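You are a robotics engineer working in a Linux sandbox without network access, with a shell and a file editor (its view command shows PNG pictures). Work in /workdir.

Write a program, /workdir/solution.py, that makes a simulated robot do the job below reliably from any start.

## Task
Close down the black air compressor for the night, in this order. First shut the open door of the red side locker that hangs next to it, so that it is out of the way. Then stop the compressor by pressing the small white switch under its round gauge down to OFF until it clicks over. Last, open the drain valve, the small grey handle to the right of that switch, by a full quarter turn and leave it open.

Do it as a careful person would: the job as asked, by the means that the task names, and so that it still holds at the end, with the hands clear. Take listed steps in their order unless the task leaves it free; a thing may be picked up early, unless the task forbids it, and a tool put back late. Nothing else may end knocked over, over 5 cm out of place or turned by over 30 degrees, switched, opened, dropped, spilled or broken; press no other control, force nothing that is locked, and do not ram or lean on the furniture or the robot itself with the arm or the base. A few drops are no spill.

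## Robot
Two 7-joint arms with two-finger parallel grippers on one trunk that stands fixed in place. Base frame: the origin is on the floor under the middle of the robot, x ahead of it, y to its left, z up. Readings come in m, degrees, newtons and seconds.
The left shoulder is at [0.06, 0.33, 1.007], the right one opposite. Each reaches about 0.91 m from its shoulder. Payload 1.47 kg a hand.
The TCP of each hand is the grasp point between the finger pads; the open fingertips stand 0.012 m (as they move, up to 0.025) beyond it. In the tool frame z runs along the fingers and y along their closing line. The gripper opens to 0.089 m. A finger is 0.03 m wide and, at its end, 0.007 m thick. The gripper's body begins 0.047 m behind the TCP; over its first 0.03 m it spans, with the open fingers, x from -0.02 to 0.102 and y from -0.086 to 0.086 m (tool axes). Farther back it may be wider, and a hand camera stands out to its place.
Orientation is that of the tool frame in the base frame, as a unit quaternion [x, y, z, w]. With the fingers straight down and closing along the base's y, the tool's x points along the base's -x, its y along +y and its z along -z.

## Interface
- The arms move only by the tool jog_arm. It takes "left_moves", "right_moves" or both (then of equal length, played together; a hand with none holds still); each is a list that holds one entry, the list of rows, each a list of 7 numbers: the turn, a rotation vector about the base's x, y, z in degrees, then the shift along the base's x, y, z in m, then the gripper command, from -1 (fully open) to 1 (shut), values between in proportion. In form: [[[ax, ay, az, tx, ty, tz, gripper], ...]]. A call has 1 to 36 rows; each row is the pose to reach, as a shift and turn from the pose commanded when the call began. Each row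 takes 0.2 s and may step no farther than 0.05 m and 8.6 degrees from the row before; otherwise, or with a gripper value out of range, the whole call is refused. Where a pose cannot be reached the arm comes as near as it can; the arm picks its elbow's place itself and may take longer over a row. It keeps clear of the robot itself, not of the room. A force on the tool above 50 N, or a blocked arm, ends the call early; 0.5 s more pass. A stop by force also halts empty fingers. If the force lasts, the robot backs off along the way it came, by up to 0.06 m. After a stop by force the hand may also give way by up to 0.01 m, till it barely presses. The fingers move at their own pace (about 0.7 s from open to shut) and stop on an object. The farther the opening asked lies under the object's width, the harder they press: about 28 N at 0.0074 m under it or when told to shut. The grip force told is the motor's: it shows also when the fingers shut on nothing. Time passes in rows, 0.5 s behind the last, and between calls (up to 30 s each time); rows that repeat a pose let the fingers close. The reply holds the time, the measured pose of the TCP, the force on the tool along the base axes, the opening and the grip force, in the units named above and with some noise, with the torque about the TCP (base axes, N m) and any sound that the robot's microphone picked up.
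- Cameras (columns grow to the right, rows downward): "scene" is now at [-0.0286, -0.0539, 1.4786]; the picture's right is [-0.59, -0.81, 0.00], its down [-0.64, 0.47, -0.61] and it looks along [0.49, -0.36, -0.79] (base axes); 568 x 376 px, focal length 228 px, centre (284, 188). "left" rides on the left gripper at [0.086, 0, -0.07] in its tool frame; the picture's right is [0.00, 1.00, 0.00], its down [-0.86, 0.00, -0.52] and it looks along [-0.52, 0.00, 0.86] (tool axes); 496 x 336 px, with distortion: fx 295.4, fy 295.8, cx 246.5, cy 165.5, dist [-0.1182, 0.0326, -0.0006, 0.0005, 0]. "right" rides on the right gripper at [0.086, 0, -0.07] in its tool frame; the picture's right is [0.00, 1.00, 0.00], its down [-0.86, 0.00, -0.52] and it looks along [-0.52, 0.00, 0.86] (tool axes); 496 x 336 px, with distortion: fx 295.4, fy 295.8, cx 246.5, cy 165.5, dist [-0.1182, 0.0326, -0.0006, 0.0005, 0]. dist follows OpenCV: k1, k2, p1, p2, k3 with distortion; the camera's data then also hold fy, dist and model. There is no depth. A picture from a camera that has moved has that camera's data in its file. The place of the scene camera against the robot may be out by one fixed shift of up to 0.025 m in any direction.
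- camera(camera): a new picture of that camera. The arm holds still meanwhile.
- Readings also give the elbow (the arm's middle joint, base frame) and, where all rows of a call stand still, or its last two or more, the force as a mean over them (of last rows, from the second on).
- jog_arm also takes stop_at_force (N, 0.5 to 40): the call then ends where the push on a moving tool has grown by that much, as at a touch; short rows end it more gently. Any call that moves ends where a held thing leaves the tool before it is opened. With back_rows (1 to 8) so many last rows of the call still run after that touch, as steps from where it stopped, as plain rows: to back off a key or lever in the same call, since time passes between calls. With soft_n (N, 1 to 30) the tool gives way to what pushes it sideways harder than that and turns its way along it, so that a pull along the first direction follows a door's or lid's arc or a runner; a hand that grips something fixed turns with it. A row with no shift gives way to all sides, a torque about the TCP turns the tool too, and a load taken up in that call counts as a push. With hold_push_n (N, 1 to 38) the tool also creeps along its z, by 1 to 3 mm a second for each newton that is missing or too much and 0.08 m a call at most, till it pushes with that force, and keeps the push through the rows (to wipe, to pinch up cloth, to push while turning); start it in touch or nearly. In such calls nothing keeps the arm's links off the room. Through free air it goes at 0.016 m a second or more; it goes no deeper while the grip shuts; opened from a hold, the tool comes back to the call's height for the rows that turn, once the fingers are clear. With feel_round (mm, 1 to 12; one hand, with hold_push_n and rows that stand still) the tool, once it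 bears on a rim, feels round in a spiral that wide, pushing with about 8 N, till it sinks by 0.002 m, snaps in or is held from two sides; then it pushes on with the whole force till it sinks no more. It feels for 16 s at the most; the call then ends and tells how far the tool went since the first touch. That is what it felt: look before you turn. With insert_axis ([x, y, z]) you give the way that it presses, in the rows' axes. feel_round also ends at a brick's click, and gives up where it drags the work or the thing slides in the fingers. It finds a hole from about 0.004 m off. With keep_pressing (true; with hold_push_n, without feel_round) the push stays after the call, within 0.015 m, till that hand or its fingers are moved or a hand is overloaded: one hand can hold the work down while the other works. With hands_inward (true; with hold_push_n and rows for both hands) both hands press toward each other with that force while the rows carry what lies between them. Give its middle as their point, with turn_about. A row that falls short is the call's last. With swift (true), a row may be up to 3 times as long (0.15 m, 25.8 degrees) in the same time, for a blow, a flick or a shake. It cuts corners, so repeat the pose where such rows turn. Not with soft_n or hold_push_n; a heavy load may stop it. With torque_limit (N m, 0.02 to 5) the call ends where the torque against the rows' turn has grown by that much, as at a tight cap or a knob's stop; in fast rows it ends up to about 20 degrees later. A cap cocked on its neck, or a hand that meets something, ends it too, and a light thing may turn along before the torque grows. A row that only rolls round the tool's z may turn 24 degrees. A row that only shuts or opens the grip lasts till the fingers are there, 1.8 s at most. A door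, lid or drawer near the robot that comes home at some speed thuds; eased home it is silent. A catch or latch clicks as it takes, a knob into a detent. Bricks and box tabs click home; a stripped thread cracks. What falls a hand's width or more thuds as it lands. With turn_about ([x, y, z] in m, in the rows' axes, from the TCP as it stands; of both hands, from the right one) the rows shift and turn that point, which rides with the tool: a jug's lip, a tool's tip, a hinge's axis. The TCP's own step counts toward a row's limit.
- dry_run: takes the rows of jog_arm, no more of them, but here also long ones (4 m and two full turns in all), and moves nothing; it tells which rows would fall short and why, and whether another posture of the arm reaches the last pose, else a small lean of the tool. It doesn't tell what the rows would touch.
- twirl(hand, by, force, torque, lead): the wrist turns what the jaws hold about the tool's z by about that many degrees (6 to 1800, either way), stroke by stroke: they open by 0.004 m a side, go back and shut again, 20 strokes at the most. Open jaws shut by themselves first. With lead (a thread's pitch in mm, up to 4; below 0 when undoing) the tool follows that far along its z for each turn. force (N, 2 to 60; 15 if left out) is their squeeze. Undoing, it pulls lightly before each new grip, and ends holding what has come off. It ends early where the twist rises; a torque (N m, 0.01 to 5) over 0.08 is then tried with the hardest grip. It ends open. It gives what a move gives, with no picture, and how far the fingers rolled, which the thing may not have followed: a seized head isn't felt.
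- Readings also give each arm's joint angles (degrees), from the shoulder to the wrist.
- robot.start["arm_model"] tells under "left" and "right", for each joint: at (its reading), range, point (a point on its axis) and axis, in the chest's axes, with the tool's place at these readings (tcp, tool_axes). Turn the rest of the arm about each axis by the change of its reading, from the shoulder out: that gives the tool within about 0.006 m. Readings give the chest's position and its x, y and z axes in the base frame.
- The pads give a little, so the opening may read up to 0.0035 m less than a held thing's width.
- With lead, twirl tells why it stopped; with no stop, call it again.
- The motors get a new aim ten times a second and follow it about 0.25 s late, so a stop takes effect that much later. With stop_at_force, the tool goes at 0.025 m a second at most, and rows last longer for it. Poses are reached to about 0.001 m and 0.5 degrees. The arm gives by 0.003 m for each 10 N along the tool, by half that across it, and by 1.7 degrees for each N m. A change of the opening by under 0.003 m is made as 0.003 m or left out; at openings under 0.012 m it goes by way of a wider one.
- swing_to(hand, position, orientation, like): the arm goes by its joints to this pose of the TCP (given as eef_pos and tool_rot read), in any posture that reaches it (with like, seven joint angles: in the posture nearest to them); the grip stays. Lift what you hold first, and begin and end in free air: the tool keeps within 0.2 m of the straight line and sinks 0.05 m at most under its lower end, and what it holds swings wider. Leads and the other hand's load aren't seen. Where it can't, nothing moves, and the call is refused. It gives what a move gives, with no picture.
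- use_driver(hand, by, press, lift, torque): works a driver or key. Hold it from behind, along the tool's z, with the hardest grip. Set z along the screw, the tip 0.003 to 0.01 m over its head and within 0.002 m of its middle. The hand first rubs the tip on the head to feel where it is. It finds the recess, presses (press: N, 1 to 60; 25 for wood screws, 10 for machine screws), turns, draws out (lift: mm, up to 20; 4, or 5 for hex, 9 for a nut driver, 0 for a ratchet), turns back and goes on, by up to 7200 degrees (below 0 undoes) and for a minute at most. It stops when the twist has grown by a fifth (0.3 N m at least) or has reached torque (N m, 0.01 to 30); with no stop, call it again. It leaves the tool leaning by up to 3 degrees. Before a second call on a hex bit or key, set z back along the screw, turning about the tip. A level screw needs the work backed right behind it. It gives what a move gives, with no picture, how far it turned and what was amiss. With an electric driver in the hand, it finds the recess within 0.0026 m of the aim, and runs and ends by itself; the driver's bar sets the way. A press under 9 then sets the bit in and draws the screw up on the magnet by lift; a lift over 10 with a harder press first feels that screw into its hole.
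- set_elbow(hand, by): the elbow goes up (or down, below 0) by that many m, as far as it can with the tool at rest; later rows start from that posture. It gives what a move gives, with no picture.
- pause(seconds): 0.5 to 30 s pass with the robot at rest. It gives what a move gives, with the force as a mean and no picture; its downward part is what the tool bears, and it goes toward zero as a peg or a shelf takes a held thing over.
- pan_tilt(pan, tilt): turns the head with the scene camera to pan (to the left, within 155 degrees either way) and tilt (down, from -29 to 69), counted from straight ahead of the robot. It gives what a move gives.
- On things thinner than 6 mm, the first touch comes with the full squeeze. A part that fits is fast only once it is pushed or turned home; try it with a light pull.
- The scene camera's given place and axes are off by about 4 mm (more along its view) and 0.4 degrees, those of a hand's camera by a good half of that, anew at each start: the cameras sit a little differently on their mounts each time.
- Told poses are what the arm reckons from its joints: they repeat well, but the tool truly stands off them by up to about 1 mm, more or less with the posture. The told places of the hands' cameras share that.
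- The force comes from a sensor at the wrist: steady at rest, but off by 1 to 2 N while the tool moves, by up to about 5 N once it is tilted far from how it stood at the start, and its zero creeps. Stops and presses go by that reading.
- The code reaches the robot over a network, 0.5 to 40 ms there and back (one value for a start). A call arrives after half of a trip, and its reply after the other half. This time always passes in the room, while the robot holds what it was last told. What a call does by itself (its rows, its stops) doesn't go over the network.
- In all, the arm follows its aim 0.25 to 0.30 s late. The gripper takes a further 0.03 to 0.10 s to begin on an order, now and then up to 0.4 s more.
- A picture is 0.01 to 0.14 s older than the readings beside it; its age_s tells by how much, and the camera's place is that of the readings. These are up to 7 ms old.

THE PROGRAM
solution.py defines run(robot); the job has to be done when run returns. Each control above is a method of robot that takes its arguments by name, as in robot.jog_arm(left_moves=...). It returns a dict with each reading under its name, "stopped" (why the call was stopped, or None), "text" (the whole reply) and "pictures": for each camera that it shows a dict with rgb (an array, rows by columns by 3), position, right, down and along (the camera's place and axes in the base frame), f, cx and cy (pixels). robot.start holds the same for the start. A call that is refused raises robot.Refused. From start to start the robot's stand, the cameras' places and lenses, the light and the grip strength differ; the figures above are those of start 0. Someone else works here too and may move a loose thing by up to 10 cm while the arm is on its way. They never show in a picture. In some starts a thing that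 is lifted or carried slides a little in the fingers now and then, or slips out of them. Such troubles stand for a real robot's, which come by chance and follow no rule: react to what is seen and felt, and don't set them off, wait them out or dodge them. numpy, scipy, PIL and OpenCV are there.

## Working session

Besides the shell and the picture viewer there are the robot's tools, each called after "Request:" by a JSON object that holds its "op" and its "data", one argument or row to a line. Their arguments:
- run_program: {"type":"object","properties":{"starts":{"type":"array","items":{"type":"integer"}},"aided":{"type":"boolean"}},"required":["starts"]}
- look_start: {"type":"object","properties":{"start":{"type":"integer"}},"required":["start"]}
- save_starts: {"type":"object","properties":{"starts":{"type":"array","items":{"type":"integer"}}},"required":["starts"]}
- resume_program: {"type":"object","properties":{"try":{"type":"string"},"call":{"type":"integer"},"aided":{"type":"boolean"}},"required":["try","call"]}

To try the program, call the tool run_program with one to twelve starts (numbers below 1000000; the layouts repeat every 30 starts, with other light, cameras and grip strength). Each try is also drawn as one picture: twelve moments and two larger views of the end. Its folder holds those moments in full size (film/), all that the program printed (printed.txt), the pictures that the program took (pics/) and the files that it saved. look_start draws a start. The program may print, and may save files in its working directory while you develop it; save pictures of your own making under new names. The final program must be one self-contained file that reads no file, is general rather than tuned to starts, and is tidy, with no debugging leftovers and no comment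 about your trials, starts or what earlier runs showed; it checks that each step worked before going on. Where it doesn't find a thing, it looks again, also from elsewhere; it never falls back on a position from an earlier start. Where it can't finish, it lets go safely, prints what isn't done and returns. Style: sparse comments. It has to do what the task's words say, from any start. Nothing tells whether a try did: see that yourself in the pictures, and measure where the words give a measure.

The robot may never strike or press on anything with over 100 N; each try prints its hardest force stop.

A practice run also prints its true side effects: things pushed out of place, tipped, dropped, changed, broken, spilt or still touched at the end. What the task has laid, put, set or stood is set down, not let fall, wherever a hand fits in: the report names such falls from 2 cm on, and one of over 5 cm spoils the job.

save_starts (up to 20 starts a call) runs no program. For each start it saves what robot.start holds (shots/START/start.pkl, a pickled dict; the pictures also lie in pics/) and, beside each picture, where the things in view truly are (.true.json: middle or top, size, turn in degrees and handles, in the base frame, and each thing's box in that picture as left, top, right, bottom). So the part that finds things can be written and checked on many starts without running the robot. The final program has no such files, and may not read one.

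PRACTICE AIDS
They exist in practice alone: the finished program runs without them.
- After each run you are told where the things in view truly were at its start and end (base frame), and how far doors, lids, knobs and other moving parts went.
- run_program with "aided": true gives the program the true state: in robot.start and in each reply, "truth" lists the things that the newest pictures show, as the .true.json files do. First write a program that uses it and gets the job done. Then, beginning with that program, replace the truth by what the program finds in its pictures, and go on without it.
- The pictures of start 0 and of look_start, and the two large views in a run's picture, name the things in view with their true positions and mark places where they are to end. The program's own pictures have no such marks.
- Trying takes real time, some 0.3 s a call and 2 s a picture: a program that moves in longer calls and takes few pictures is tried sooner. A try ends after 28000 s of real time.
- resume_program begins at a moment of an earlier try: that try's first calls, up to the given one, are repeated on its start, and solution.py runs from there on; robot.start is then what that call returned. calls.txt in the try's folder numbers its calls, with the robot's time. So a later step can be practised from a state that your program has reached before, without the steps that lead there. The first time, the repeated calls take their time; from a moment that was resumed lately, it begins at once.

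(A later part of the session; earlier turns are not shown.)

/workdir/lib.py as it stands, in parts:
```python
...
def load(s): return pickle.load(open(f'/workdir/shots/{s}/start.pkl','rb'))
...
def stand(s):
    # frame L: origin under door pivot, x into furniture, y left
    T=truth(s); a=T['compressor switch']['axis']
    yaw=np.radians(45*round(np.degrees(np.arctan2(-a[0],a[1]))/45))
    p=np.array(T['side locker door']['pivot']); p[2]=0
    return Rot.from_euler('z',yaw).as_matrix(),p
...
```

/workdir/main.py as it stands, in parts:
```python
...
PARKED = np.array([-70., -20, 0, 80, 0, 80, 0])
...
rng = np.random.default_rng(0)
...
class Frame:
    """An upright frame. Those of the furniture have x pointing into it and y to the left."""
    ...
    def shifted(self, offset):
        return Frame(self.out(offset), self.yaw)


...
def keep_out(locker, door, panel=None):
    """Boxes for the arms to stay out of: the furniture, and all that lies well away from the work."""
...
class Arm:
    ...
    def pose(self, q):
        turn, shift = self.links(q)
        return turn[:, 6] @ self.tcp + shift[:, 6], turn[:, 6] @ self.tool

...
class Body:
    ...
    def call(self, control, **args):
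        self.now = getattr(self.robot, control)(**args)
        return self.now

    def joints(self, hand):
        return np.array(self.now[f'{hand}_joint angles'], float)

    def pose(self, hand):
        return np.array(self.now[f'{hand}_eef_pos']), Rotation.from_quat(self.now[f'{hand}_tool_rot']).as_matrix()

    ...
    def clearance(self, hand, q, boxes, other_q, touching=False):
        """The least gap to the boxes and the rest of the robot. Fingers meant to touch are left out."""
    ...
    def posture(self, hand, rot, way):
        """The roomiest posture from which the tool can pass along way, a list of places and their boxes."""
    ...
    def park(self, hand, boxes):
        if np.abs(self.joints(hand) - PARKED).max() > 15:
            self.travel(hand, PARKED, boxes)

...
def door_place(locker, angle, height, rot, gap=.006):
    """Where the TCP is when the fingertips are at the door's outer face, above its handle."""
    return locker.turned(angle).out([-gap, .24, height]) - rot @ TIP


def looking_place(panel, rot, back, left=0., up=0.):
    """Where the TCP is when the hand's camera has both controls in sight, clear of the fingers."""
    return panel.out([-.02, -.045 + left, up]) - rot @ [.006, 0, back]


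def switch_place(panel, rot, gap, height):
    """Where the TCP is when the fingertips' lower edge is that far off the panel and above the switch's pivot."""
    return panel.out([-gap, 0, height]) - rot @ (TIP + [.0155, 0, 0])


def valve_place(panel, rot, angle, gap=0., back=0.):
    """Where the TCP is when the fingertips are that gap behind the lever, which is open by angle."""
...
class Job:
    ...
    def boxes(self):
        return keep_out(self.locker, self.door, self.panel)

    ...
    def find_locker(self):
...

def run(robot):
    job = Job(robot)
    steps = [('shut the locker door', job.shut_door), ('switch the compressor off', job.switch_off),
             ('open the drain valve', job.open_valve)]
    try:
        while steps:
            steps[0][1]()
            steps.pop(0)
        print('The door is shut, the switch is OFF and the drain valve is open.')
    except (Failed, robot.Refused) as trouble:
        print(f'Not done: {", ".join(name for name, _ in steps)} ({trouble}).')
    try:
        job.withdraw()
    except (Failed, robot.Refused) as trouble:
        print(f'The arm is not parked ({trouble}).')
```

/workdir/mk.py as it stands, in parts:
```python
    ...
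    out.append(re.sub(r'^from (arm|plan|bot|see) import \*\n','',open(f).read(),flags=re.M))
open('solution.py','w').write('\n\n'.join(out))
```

```bash
cd /workdir && python3 - <<'EOF'
s=open('main.py').read()
s=s[:s.index('def run(robot):')]+'''
def run(robot):
    job=Job(robot);b=job.body;job.find_locker();bx=job.boxes()
    b.park('right',bx);b.park('left',bx)
    def go(h,q,tag,loud=False):
        q=np.array(q,float);p,r=b.arms[h].pose(q);q0=b.joints(h)
        try:
            n=b.call('swing_to',hand=h,position=p[0].tolist(),orientation=Rotation.from_matrix(r[0]).as_quat().tolist(),like=q.tolist())
            e=np.abs(b.joints(h)-q).max()
            if loud or e>8:print(tag,h,'from',q0.round(),'ask',q.round(),'got',b.joints(h).round(),round(e))
            return e
        except robot.Refused as e:print(tag,'refused',e);return 999
    for goal in ([-66,-28,5,104,-72,37,-18],[-60,-28,5,99,-29,42,-36]):
        for n in (2,4,8):
            for q in np.linspace(PARKED,goal,n+1)[1:]:go('left',q,n,True if q[4]==goal[4] else False)
            go('left',PARKED,'back')
    arm=b.arms['left']
    for size in (12,25,50):
        E=[]
        while len(E)<100:
            q0=b.joints('left');d=rng.uniform(-1,1,7)+.3*(np.array([-30,-20,0,100,-40,40,0])-q0)/90;q=np.clip(q0+d/np.abs(d).max()*size,arm.low+10,arm.high-10)
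            P,_=arm.pose(np.linspace(q0,q,11))
            c=b.clearance('left',np.linspace(q0,q,11),bx,b.joints('right'))
            if c.min()<min(.08,c[0]-.001) or np.linalg.norm(P-np.linspace(P[0],P[-1],11),axis=1).max()>.1 or P[:,2].min()<min(P[0,2],P[-1,2])-.03:continue
            E.append(go('left',q,size))
        print('size',size,np.percentile(E,[50,90,95,99,100]).round(1))
'''
open('solution.py','w').write(s)
EOF
```

```text
(no output)
```

Request:
{"op": "run_program", "data": {
  "starts": [2],
  "aided": true
}}

```text
start 2: the program ran to its end; ended at 534 s after 338 calls; force stops 1, the hardest at 50 N; side effects: none; picture: runs/011_start2/film.png
truly, at the start (base frame, m): side locker door middle [0.673, 0.121, 0.7], turned to 40.0 degrees (shut 0.0, open 100.0); compressor switch middle [0.738, -0.205, 0.653], turned to 25.0 degrees (shut -25.0, open 25.0); drain valve middle [0.733, -0.285, 0.65], turned to -0.0 degrees (shut 0.0, open 90.0); pressure needle middle [0.747, -0.21, 0.787], turned to -106.8 degrees (shut -135.0, open 135.0)
truly, at the end (base frame, m): side locker door middle [0.673, 0.121, 0.7], turned to 40.0 degrees (shut 0.0, open 100.0); compressor switch middle [0.738, -0.205, 0.653], turned to 25.0 degrees (shut -25.0, open 25.0); drain valve middle [0.733, -0.285, 0.65], turned to -0.0 degrees (shut 0.0, open 90.0)
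truly, parts that move: side locker door turns from 0 (shut) to 100 (open) degrees: 40 at the start, 40 to 40 on the way, 40 at the end; compressor switch turns from -25 (shut) to 25 (open) degrees: 25 at the start, 25 to 25 on the way, 25 at the end; drain valve turns from 0 (shut) to 90 (open) degrees: -0 at the start, -0 to -0 on the way, -0 at the end; pressure needle turns from -135 (shut) to 135 (open) degrees: -106.8 at the start, -106.8 to -106.8 on the way, -106.8 at the end; top tool chest drawer slides from 0 (shut) to 302 (open) mm: 0 at the start, 0 to 0 on the way, 0 at the end; second tool chest drawer slides from 0 (shut) to 302 (open) mm: 0 at the start, 0 to 0 on the way, 0 at the end; third tool chest drawer slides from 0 (shut) to 302 (open) mm: 0 at the start, 0 to 0 on the way, 0 at the end; fourth tool chest drawer slides from 0 (shut) to 302 (open) mm: 0 at the start, 0 to 0 on the way, 0 at the end
 146.  88.  90.  57.] got [-20.   2. -19. 146.  88.  91.  57.] 25
25 left from [-38.  19. -40.  90. -44.  49.  26.] ask [-64.  -2. -24. 113. -45.  65.  12.] got [-54.  -3. -33. 113. -46.  65.  12.] 9
size 25 [  1.2   7.7  17.5  91.1 999. ]
50 left from [-97.  -3.  -7. 130. -14. 111.  29.] ask [-110.    0.   42.   80.  -11.   90.   -4.] got [-74.   0.   6.  80. -11.  90.  -4.] 36
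50 left from [-74.   0.   6.  80. -11.  90.  -4.] ask [-36.   3.  11. 118.   5.  40.   8.] got [-47.   3.  23. 119.   4.  40.   9.] 12
50 left from [-68.  -6.  -7. 101. -14.  90.  25.] ask [-103.    1.  -30.   51.  -26.   98.   32.] got [-93.   1. -41.  51. -26.  98.  32.] 10
50 left from [-70. -16.  -5.  88. -27.  79. -18.] ask [-43. -50. -21. 112.  23.  67.  15.] got [-82. -42.  -8. 109.  50.  83.  -3.] 38
50 left from [-63.  -6.  -5.  42.  19.  66.   6.] ask [-59. -11. -49.  21.   2.  90.  56.] got [-79. -14. -35.  31.   7.  85.  54.] 20
50 left from [ -22.   37. -105.  129.  -47.   69.   16.] ask [ -38.   66. -102.   79.  -51.   87.   23.] got [-39.  43. -75.  77. -78. 107.  31.] 28
50 left from [  31.   32. -121.   89.   -8.   59.   31.] ask [ 22.  59. -71. 115. -34. 104.  46.] got [ -0.  35. -42. 112. -48. 122.  63.] 30
50 left from [  73.  -47. -161.   55.   -1.  -13.    4.] ask [  23.   -8. -165.   74.  -21.  -14.   33.] got [  15.   -8. -150.   75.    2.  -14.    7.] 26
50 left from [  21.   27. -162.  126.  -20.   35.  -24.] ask [ -21.   69. -112.  103.  -36.   85.  -43.] got [-12.  31. -90.  99. -67. 113. -24.] 38
50 left from [-30.  -4. -52. 153. -42.  62.  37.] ask [-32.   0.  -2. 125. -75.  95.  27.] got [ -8.   0. -25. 125. -75.  95.  27.] 23
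50 left from [ 22. -23.  25. 112. -47.  57.  34.] ask [-11. -54.   0. 110. -62.   7.  38.] got [-77. -47.  -1.  88. -89. -49. 111.] 73
50 left from [ -40.  -36.    2.   90. -118.  -30.   58.] ask [-38. -40. -48.  98. -99. -66.  53.] got [ -18.  -54.  -44.   96. -124.  -48.   63.] 24
50 refused it found no way there; nothing moved
50 left from [-116.   28.  -63.   55. -112.   -7.   -8.] ask [-156.   24.  -13.    8. -131.   13.    7.] got [-139.   10.  -22.   34. -152.   23.   22.] 26
50 left from [-132.   59.  -52.   41. -164.   15.   18.] ask [ -90.  108.  -97.   26. -165.    4.   20.] got [-113.   83.  -72.   29. -168.    7.   18.] 25
50 left from [ -26.   20.  -92.   71. -157.  -36.    2.] ask [ -62.    1.  -56.   42. -165.  -10.   52.] got [ -53.    1.  -66.   43. -158.  -10.   46.] 10
size 50 [  2.4  24.2  29.8  82.2 999. ]
```

```bash
cd /workdir && cat runs/011_start2/printed.txt | cut -c1-200 | head -40
```

```text
DBG locker [7.694e-01 2.000e-04 0.000e+00] -0.21 40.2 0.936
DBG swing right [-70. -20.   0.  80.   0.  80.   0.] 1.4 7.2
DBG swing left [-15. -15.  -6.  87.  -1.  87. -76.] 0.8 9.4
DBG swing left [-70. -20.   0.  80.   0.  80.   0.] 0.9 11.7
2 left from [-69. -24.   3.  92. -35.  58. -10.] ask [-66. -28.   5. 104. -72.  37. -18.] got [-65. -28.   5. 104. -72.  38. -18.] 1
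4 left from [-66. -26.   3.  98. -54.  48. -14.] ask [-66. -28.   5. 104. -72.  37. -18.] got [-67. -28.   6. 104. -72.  36. -18.] 1
8 left from [-66. -27.   4. 101. -63.  42. -16.] ask [-66. -28.   5. 104. -72.  37. -18.] got [-67. -28.   6. 104. -71.  37. -18.] 1
2 left from [-66. -24.   3.  89. -14.  61. -18.] ask [-60. -28.   5.  99. -29.  42. -36.] got [-59. -28.   4.  99. -30.  42. -35.] 1
4 left from [-63. -26.   4.  94. -21.  52. -27.] ask [-60. -28.   5.  99. -29.  42. -36.] got [-59. -28.   4.  99. -30.  42. -35.] 1
8 left from [-60. -27.   4.  97. -27.  47. -31.] ask [-60. -28.   5.  99. -29.  42. -36.] got [-58. -28.   4.  99. -30.  42. -36.] 2
12 left from [-33.  12. -28.  88. -60.  54.  64.] ask [-43.  -0. -16.  80. -70.  60.  71.] got [-30.  -0. -29.  79. -70.  60.  71.] 13
size 12 [ 1.2  5.1  5.9  7.4 13. ]
25 left from [-51. -20.  10. 131. -49.   5.  37.] ask [-39.  -6.  -8. 106. -40. -15.  57.] got [-34.  -7. -10. 108. -31. -14.  47.] 10
25 refused it found no way there; nothing moved
25 left from [ -1.  25.  34.  22. -98.  89. 107.] ask [-20.  36.  12.  18. -77.  69.  82.] got [-24.  35.  30.  20. -91.  72.  83.] 17
25 left from [-24.  35.  30.  20. -91.  72.  83.] ask [  1.  53.  16.   7. -80.  47.  70.] got [  2.  38.  -4.  33. -71.  40.  83.] 25
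25 left from [-19. -55.  -7. 115. -71.  58.  88.] ask [  5. -72. -32. 135. -67.  48. 102.] got [ -5. -66. -31. 136. -57.  39.  97.] 10
25 left from [  4. -66. -63. 127. -28.  19.  87.] ask [ 16. -83. -47. 117.  -3.  36.  85.] got [-39. -29. -48. 110.  79.  78.  39.] 82
25 left from [-39. -29. -48. 110.  79.  78.  39.] ask [-14. -43. -48. 121.  78.  78.  40.] got [-23. -36. -45. 120.  83.  86.  38.] 9
25 left from [-20. -12. -23. 126.  92. 108.  37.] ask [-37.   1.  -1. 149.  79.  83.  34.] got [-19.   1. -19. 149.  79.  83.  34.] 18
25 left from [-19.   1. -19. 149.  79.  83.  34.] ask [-44.   2.   5. 146.  88.  90.  57.] got [-20.   2. -19. 146.  88.  91.  57.] 25
25 left from [-38.  19. -40.  90. -44.  49.  26.] ask [-64.  -2. -24. 113. -45.  65.  12.] got [-54.  -3. -33. 113. -46.  65.  12.] 9
size 25 [  1.2   7.7  17.5  91.1 999. ]
50 left from [-97.  -3.  -7. 130. -14. 111.  29.] ask [-110.    0.   42.   80.  -11.   90.   -4.] got [-74.   0.   6.  80. -11.  90.  -4.] 36
50 left from [-74.   0.   6.  80. -11.  90.  -4.] ask [-36.   3.  11. 118.   5.  40.   8.] got [-47.   3.  23. 119.   4.  40.   9.] 12
50 left from [-68.  -6.  -7. 101. -14.  90.  25.] ask [-103.    1.  -30.   51.  -26.   98.   32.] got [-93.   1. -41.  51. -26.  98.  32.] 10
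50 left from [-70. -16.  -5.  88. -27.  79. -18.] ask [-43. -50. -21. 112.  23.  67.  15.] got [-82. -42.  -8. 109.  50.  83.  -3.] 38
50 left from [-63.  -6.  -5.  42.  19.  66.   6.] ask [-59. -11. -49.  21.   2.  90.  56.] got [-79. -14. -35.  31.   7.  85.  54.] 20
50 left from [ -22.   37. -105.  129.  -47.   69.   16.] ask [ -38.   66. -102.   79.  -51.   87.   23.] got [-39.  43. -75.  77. -78. 107.  31.] 28
50 left from [  31.   32. -121.   89.   -8.   59.   31.] ask [ 22.  59. -71. 115. -34. 104.  46.] got [ -0.  35. -42. 112. -48. 122.  63.] 30
50 left from [  73.  -47. -161.   55.   -1.  -13.    4.] ask [  23.   -8. -165.   74.  -21.  -14.   33.] got [  15.   -8. -150.   75.    2.  -14.    7.] 26
50 left from [  21.   27. -162.  126.  -20.   35.  -24.] ask [ -21.   69. -112.  103.  -36.   85.  -43.] got [-12.  31. -90.  99. -67. 113. -24.] 38
50 left from [-30.  -4. -52. 153. -42.  62.  37.] ask [-32.   0.  -2. 125. -75.  95.  27.] got [ -8.   0. -25. 125. -75.  95.  27.] 23
50 left from [ 22. -23.  25. 112. -47.  57.  34.] ask [-11. -54.   0. 110. -62.   7.  38.] got [-77. -47.  -1.  88. -89. -49. 111.] 73
50 left from [ -40.  -36.    2.   90. -118.  -30.   58.] ask [-38. -40. -48.  98. -99. -66.  53.] got [ -18.  -54.  -44.   96. -124.  -48.   63.] 24
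50 refused it found no way there; nothing moved
50 left from [-116.   28.  -63.   55. -112.   -7.   -8.] ask [-156.   24.  -13.    8. -131.   13.    7.] got [-139.   10.  -22.   34. -152.   23.   22.] 26
50 left from [-132.   59.  -52.   41. -164.   15.   18.] ask [ -90.  108.  -97.   26. -165.    4.   20.] got [-113.   83.  -72.   29. -168.    7.   18.] 25
50 left from [ -26.   20.  -92.   71. -157.  -36.    2.] ask [ -62.    1.  -56.   42. -165.  -10.   52.] got [ -53.    1.  -66.   43. -158.  -10.   46.] 10
size 50 [  2.4  24.2  29.8  82.2 999. ]
```

```bash
cd /workdir && grep -v "swing_to$" runs/011_start2/calls.txt | head; cat > t16.py <<'EOF'
import main as S,numpy as np,lib
from scipy.spatial.transform import Rotation
class R: pass
def pointing(yaw,pitch,slant=0): return Rotation.from_euler('xyz',[-slant,90+pitch,yaw],degrees=True).as_matrix()
def rep(b,rot,way):
    out=[]
    for h in S.HANDS:
        m,q=b.posture(h,rot,way)
        out.append(f'{h[0]} {m:5.0f} {str(q.round().astype(int)):40s}' if np.isfinite(m) else f'{h[0]}  -'+' '*44)
    return ' '.join(out)
for s in (1,2,0,3):
    r=R();r.start=lib.load(s);b=S.Body(r);Rm,o=lib.stand(s);L=S.Frame(o,np.degrees(np.arctan2(Rm[1,0],Rm[0,0])));P=L.shifted([-.012,-.203,.645])
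    print('stand',s)
    for z,p in ((.95,20),(1.0,40),(1.02,55),(1.03,70)):
        rot=pointing(L.yaw+20,p)
        way=[(S.door_place(L,k*40,z,rot,g),S.keep_out(L,k*40)) for k,g in ((1,.05),(1,.01),(.5,.01),(0,0),(0,.12))]
        print(' door',z,p,rep(b,rot,way))
    for x,y,z in ((-.2,.15,1.1),(-.2,.0,1.1),(-.22,-.15,1.05),(-.22,-.35,1.05)):
        print(' look',x,y,z,rep(b,pointing(L.yaw,90),[(L.out([x,y,z]),S.keep_out(L,0))]))
    for p in (25,32):
      for sl in ((0,20,-20) if s else (20,30,40,50,-20,-30,-40,-50)):
        rot=pointing(L.yaw,p,sl)
        pl=[S.looking_place(P,rot,.125,.035),S.looking_place(P,rot,.125,-.035),S.switch_place(P,rot,.02,.03),S.switch_place(P,rot,.02,-.004),S.valve_place(P,rot,0,.008),S.valve_place(P,rot,90,-.005)]
        print(' panel',p,sl,rep(b,rot,[(x,S.keep_out(L,0,P)) for x in pl]))
EOF
python3 t16.py
```

```text
1 3.2 s jog_arm
stand 1
 door 0.95 20 l    57 [ 55  -5 -11 145 -97  59 -44]            r    55 [  81   19  -30  116 -117   29  -38]    
 door 1.0 40 l    47 [ 45 -15  -9 137 -66  47 -80]            r    47 [  70   12  -22  111  -58   21 -102]    
 door 1.02 55 l  -                                             r  -                                            
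 door 1.03 70 l  -                                             r  -                                            
 look -0.2 0.15 1.1 l    66 [ -52   26   93   91  -26   91 -139]     r  -                                            
 look -0.2 0.0 1.1 l    68 [   5   24   43   70  -16   92 -134]     r    67 [   7   22   39   71  -14   92 -136]    
 look -0.22 -0.15 1.05 l    69 [  50   45   -6   39    4   97 -134]     r    69 [ 113  -19  -80  105  -19   79 -143]    
 look -0.22 -0.35 1.05 l  -                                             r    57 [  67   70 -122  106   60  112  129]    
 panel 25 0 l  -                                             r    49 [  57   72  -32  134   23  -67 -139]    
 panel 25 20 l  -                                             r    37 [-39  75  32 133 -27 -66 147]           
 panel 25 -20 l  -                                             r    64 [  74   58  -43  120 -107   30   -8]    
 panel 32 0 l  -                                             r    58 [  66   71  -45  138    7  -57 -124]    
 panel 32 20 l  -                                             r    41 [  23   64  -27  129  -23  -78 -147]    
 panel 32 -20 l  -                                             r    62 [  59   46  -31  120 -109   33  -23]    
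stand 2
 door 0.95 20 l    56 [  43    1   -5  137 -100   54  -44]     r    53 [  93   34  -54  105 -121   13  -24]    
 door 1.0 40 l    47 [ 47  -7 -15 130 -67  43 -82]            r  -                                            
 door 1.02 55 l  -                                             r  -                                            
 door 1.03 70 l  -                                             r  -                                            
 look -0.2 0.15 1.1 l    65 [ -35   35   83   77  -35   97 -138]     r  -                                            
 look -0.2 0.0 1.1 l    68 [  21   33   23   51  -13   98 -141]     r    64 [  10   37   46   52  -26  100 -136]    
 look -0.22 -0.15 1.05 l  -                                             r    63 [ -46   41   94   91  -41   91 -132]    
 look -0.22 -0.35 1.05 l  -                                             r    55 [  51   82 -128   95   77  126  129]    
 panel 25 0 l  -                                             r    52 [  46   69  -27  124   20  -64 -150]    
 panel 25 20 l  -                                             r    40 [  20   72  -25  117  -18  -79 -149]    
 panel 25 -20 l  -                                             r    63 [  65   59  -39  111 -108   30  -13]    
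 panel 32 0 l  -                                             r    61 [  53   66  -38  128    8  -53 -137]    
 panel 32 20 l  -                                             r    43 [   7   60  -12  121  -27  -65 -158]    
 panel 32 -20 l  -                                             r    61 [  50   49  -26  111 -109   33  -29]    
stand 0
 door 0.95 20 l    57 [  31   28   32  107 -121   44  -54]     r    45 [ -8 -18  41 153 -95  45 -42]           
 door 1.0 40 l  -                                             r    41 [ 12   2  32 125 115 -53 111]           
 door 1.02 55 l  -                                             r  -                                            
 door 1.03 70 l  -                                             r  -                                            
 look -0.2 0.15 1.1 l  -                                             r    63 [ -56  -10   64   99    9   85 -129]    
 look -0.2 0.0 1.1 l  -                                             r    63 [  -8  -27    6  120    3   86 -138]    
 look -0.22 -0.15 1.05 l  -                                             r    64 [-117  -86   35  136   43  122  136]    
 look -0.22 -0.35 1.05 l  -                                             r    73 [-100  -50   18  141   14   88  136]    
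 panel 25 20 l  -                                             r  -                                            
 panel 25 30 l  -                                             r    48 [-103   38    9  155  103   65   -2]    
 panel 25 40 l  -                                             r    51 [-83  42 -10 145  94  78  10]           
 panel 25 50 l  -                                             r    42 [-82  48 -11 134  83  82  17]           
 panel 25 -20 l  -                                             r  -                                            
 panel 25 -30 l  -                                             r    36 [-129  -47  145  150  -84   42   -5]    
 panel 25 -40 l  -                                             r    49 [-17  47  24 139 -92  89 -14]           
 panel 25 -50 l  -                                             r    40 [ -7  51  16 127 -79  87 -21]           
 panel 32 20 l  -                                             r    29 [-127   35   38  163  125   47  -13]    
 panel 32 30 l  -                                             r    44 [-106   31   18  157  106   55    8]    
 panel 32 40 l  -                                             r    46 [-80  36  -9 147  94  71  19]           
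 panel 32 50 l  -                                             r    39 [-69  45 -21 135  86  85  26]           
 panel 32 -20 l  -                                             r  -                                            
 panel 32 -30 l  -                                             r    40 [ -17   32   19  152 -101   73  -16]    
 panel 32 -40 l  -                                             r    43 [-15  39  20 141 -89  79 -23]           
 panel 32 -50 l  -                                             r    37 [-19  49  26 128 -82  90 -28]           
stand 3
 door 0.95 20 l  -                                             r  -                                            
 door 1.0 40 l    25 [-21 -55  20 161 146 -49  77]            r  -                                            
 door 1.02 55 l  -                                             r  -                                            
 door 1.03 70 l  -                                             r  -                                            
 look -0.2 0.15 1.1 l    68 [-117  -64   32  129   30  108  134]     r  -                                            
 look -0.2 0.0 1.1 l    63 [  20  -42  -21  128  -14   93 -132]     r  -                                            
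 look -0.22 -0.15 1.05 l    65 [   8  -22    0  125    0   77 -127]     r  -                                            
 look -0.22 -0.35 1.05 l    64 [  16   12    5   88   -1   80 -113]     r  -                                            
 panel 25 0 l    63 [  21   39    7  132 -105   67  -11]     r  -                                            
 panel 25 20 l    63 [ 26  51   6 107 -77  75 -31]            r  -                                            
 panel 25 -20 l    56 [-113  -49  141  144 -133   46   34]     r  -                                            
 panel 32 0 l    63 [  14   34    9  133 -105   58  -17]     r  -                                            
 panel 32 20 l    61 [ 25  46   4 110 -73  68 -38]            r  -                                            
 panel 32 -20 l    51 [  54   64  -27  149   34  -62 -124]     r  -                                            
```

View /workdir/runs/011_start2/film.png

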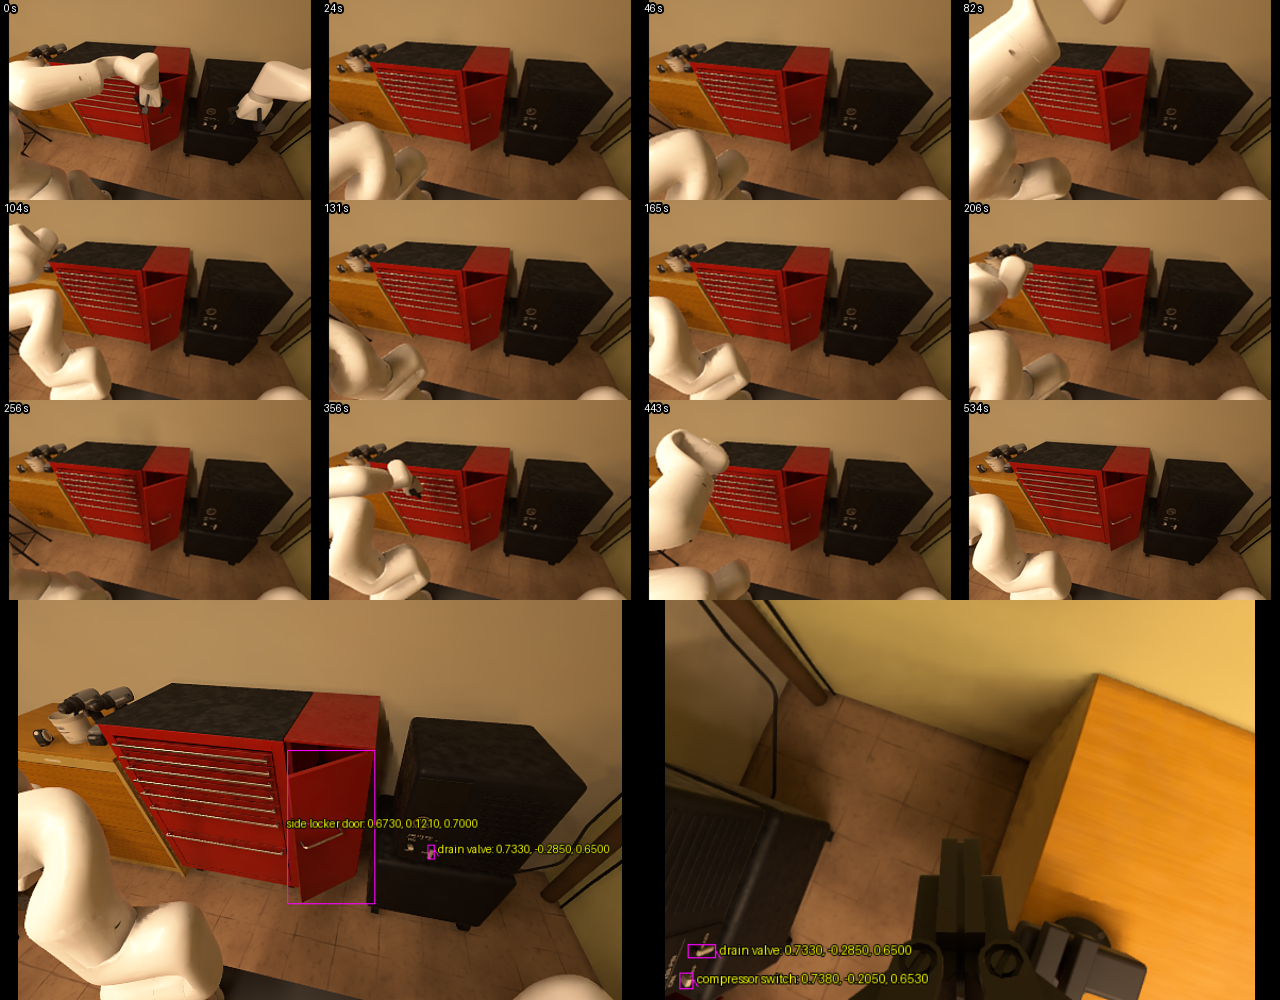

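```bash
cd /workdir && python3 - <<'EOF'
s=open('solution.py').read()
s=s.replace("            if loud or e>8:print(","            if n['stopped']:print('STOP',n['stopped'],n['time'],q0.round(),q.round(),b.joints(h).round(),n[h+'_eef_pos'],n[h+'_force'],b.clearance(h,np.linspace(q0,b.joints(h),5),bx,b.joints('right')).round(3))\n            if e>60:print(")
open('solution.py','w').write(s)
EOF
```

```text
(no output)
```

Request:
{"op": "run_program", "data": {
  "starts": [2],
  "aided": true
}}

```text
start 2: the program ran to its end; ended at 538 s after 338 calls; force stops 0; side effects: none; picture: runs/012_start2/film.png
truly, at the start (base frame, m): side locker door middle [0.673, 0.121, 0.7], turned to 40.0 degrees (shut 0.0, open 100.0); compressor switch middle [0.738, -0.205, 0.653], turned to 25.0 degrees (shut -25.0, open 25.0); drain valve middle [0.733, -0.285, 0.65], turned to -0.0 degrees (shut 0.0, open 90.0); pressure needle middle [0.747, -0.21, 0.787], turned to -106.8 degrees (shut -135.0, open 135.0)
truly, at the end (base frame, m): side locker door middle [0.673, 0.121, 0.7], turned to 40.0 degrees (shut 0.0, open 100.0); compressor switch middle [0.738, -0.205, 0.653], turned to 25.0 degrees (shut -25.0, open 25.0); drain valve middle [0.733, -0.285, 0.65], turned to -0.0 degrees (shut 0.0, open 90.0)
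truly, parts that move: side locker door turns from 0 (shut) to 100 (open) degrees: 40 at the start, 40 to 40 on the way, 40 at the end; compressor switch turns from -25 (shut) to 25 (open) degrees: 25 at the start, 25 to 25 on the way, 25 at the end; drain valve turns from 0 (shut) to 90 (open) degrees: -0 at the start, -0 to -0 on the way, -0 at the end; pressure needle turns from -135 (shut) to 135 (open) degrees: -106.8 at the start, -106.8 to 108.4 on the way, 108.4 at the end; top tool chest drawer slides from 0 (shut) to 302 (open) mm: 0 at the start, 0 to 0 on the way, 0 at the end; second tool chest drawer slides from 0 (shut) to 302 (open) mm: 0 at the start, 0 to 0 on the way, 0 at the end; third tool chest drawer slides from 0 (shut) to 302 (open) mm: 0 at the start, 0 to 0 on the way, 0 at the end; fourth tool chest drawer slides from 0 (shut) to 302 (open) mm: 0 at the start, 0 to 0 on the way, 0 at the end
DBG locker [7.694e-01 2.000e-04 0.000e+00] -0.21 40.2 0.936
DBG swing right [-70. -20.   0.  80.   0.  80.   0.] 1.3 7.1
DBG swing left [-15. -15.  -6.  87.  -1.  87. -76.] 0.6 9.4
DBG swing left [-70. -20.   0.  80.   0.  80.   0.] 1.1 11.6
size 12 [ 1.2  5.3  6.2  7.4 12.4]
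25 refused it found no way there; nothing moved
25 left from [  2. -66. -61. 127. -30.  18.  87.] ask [ 14. -83. -46. 117.  -6.  36.  85.] got [-40. -32. -47. 110.  78.  75.  38.] 83
size 25 [  1.4   6.   11.1  92.2 999. ]
50 refused it found no way there; nothing moved
50 refused it found no way there; nothing moved
50 refused it found no way there; nothing moved
50 refused it found no way there; nothing moved
50 refused it found no way there; nothing moved
50 refused it found no way there; nothing moved
50 refused it found no way there; nothing moved
size 50 [  2.   27.5 999.  999.  999. ]
```

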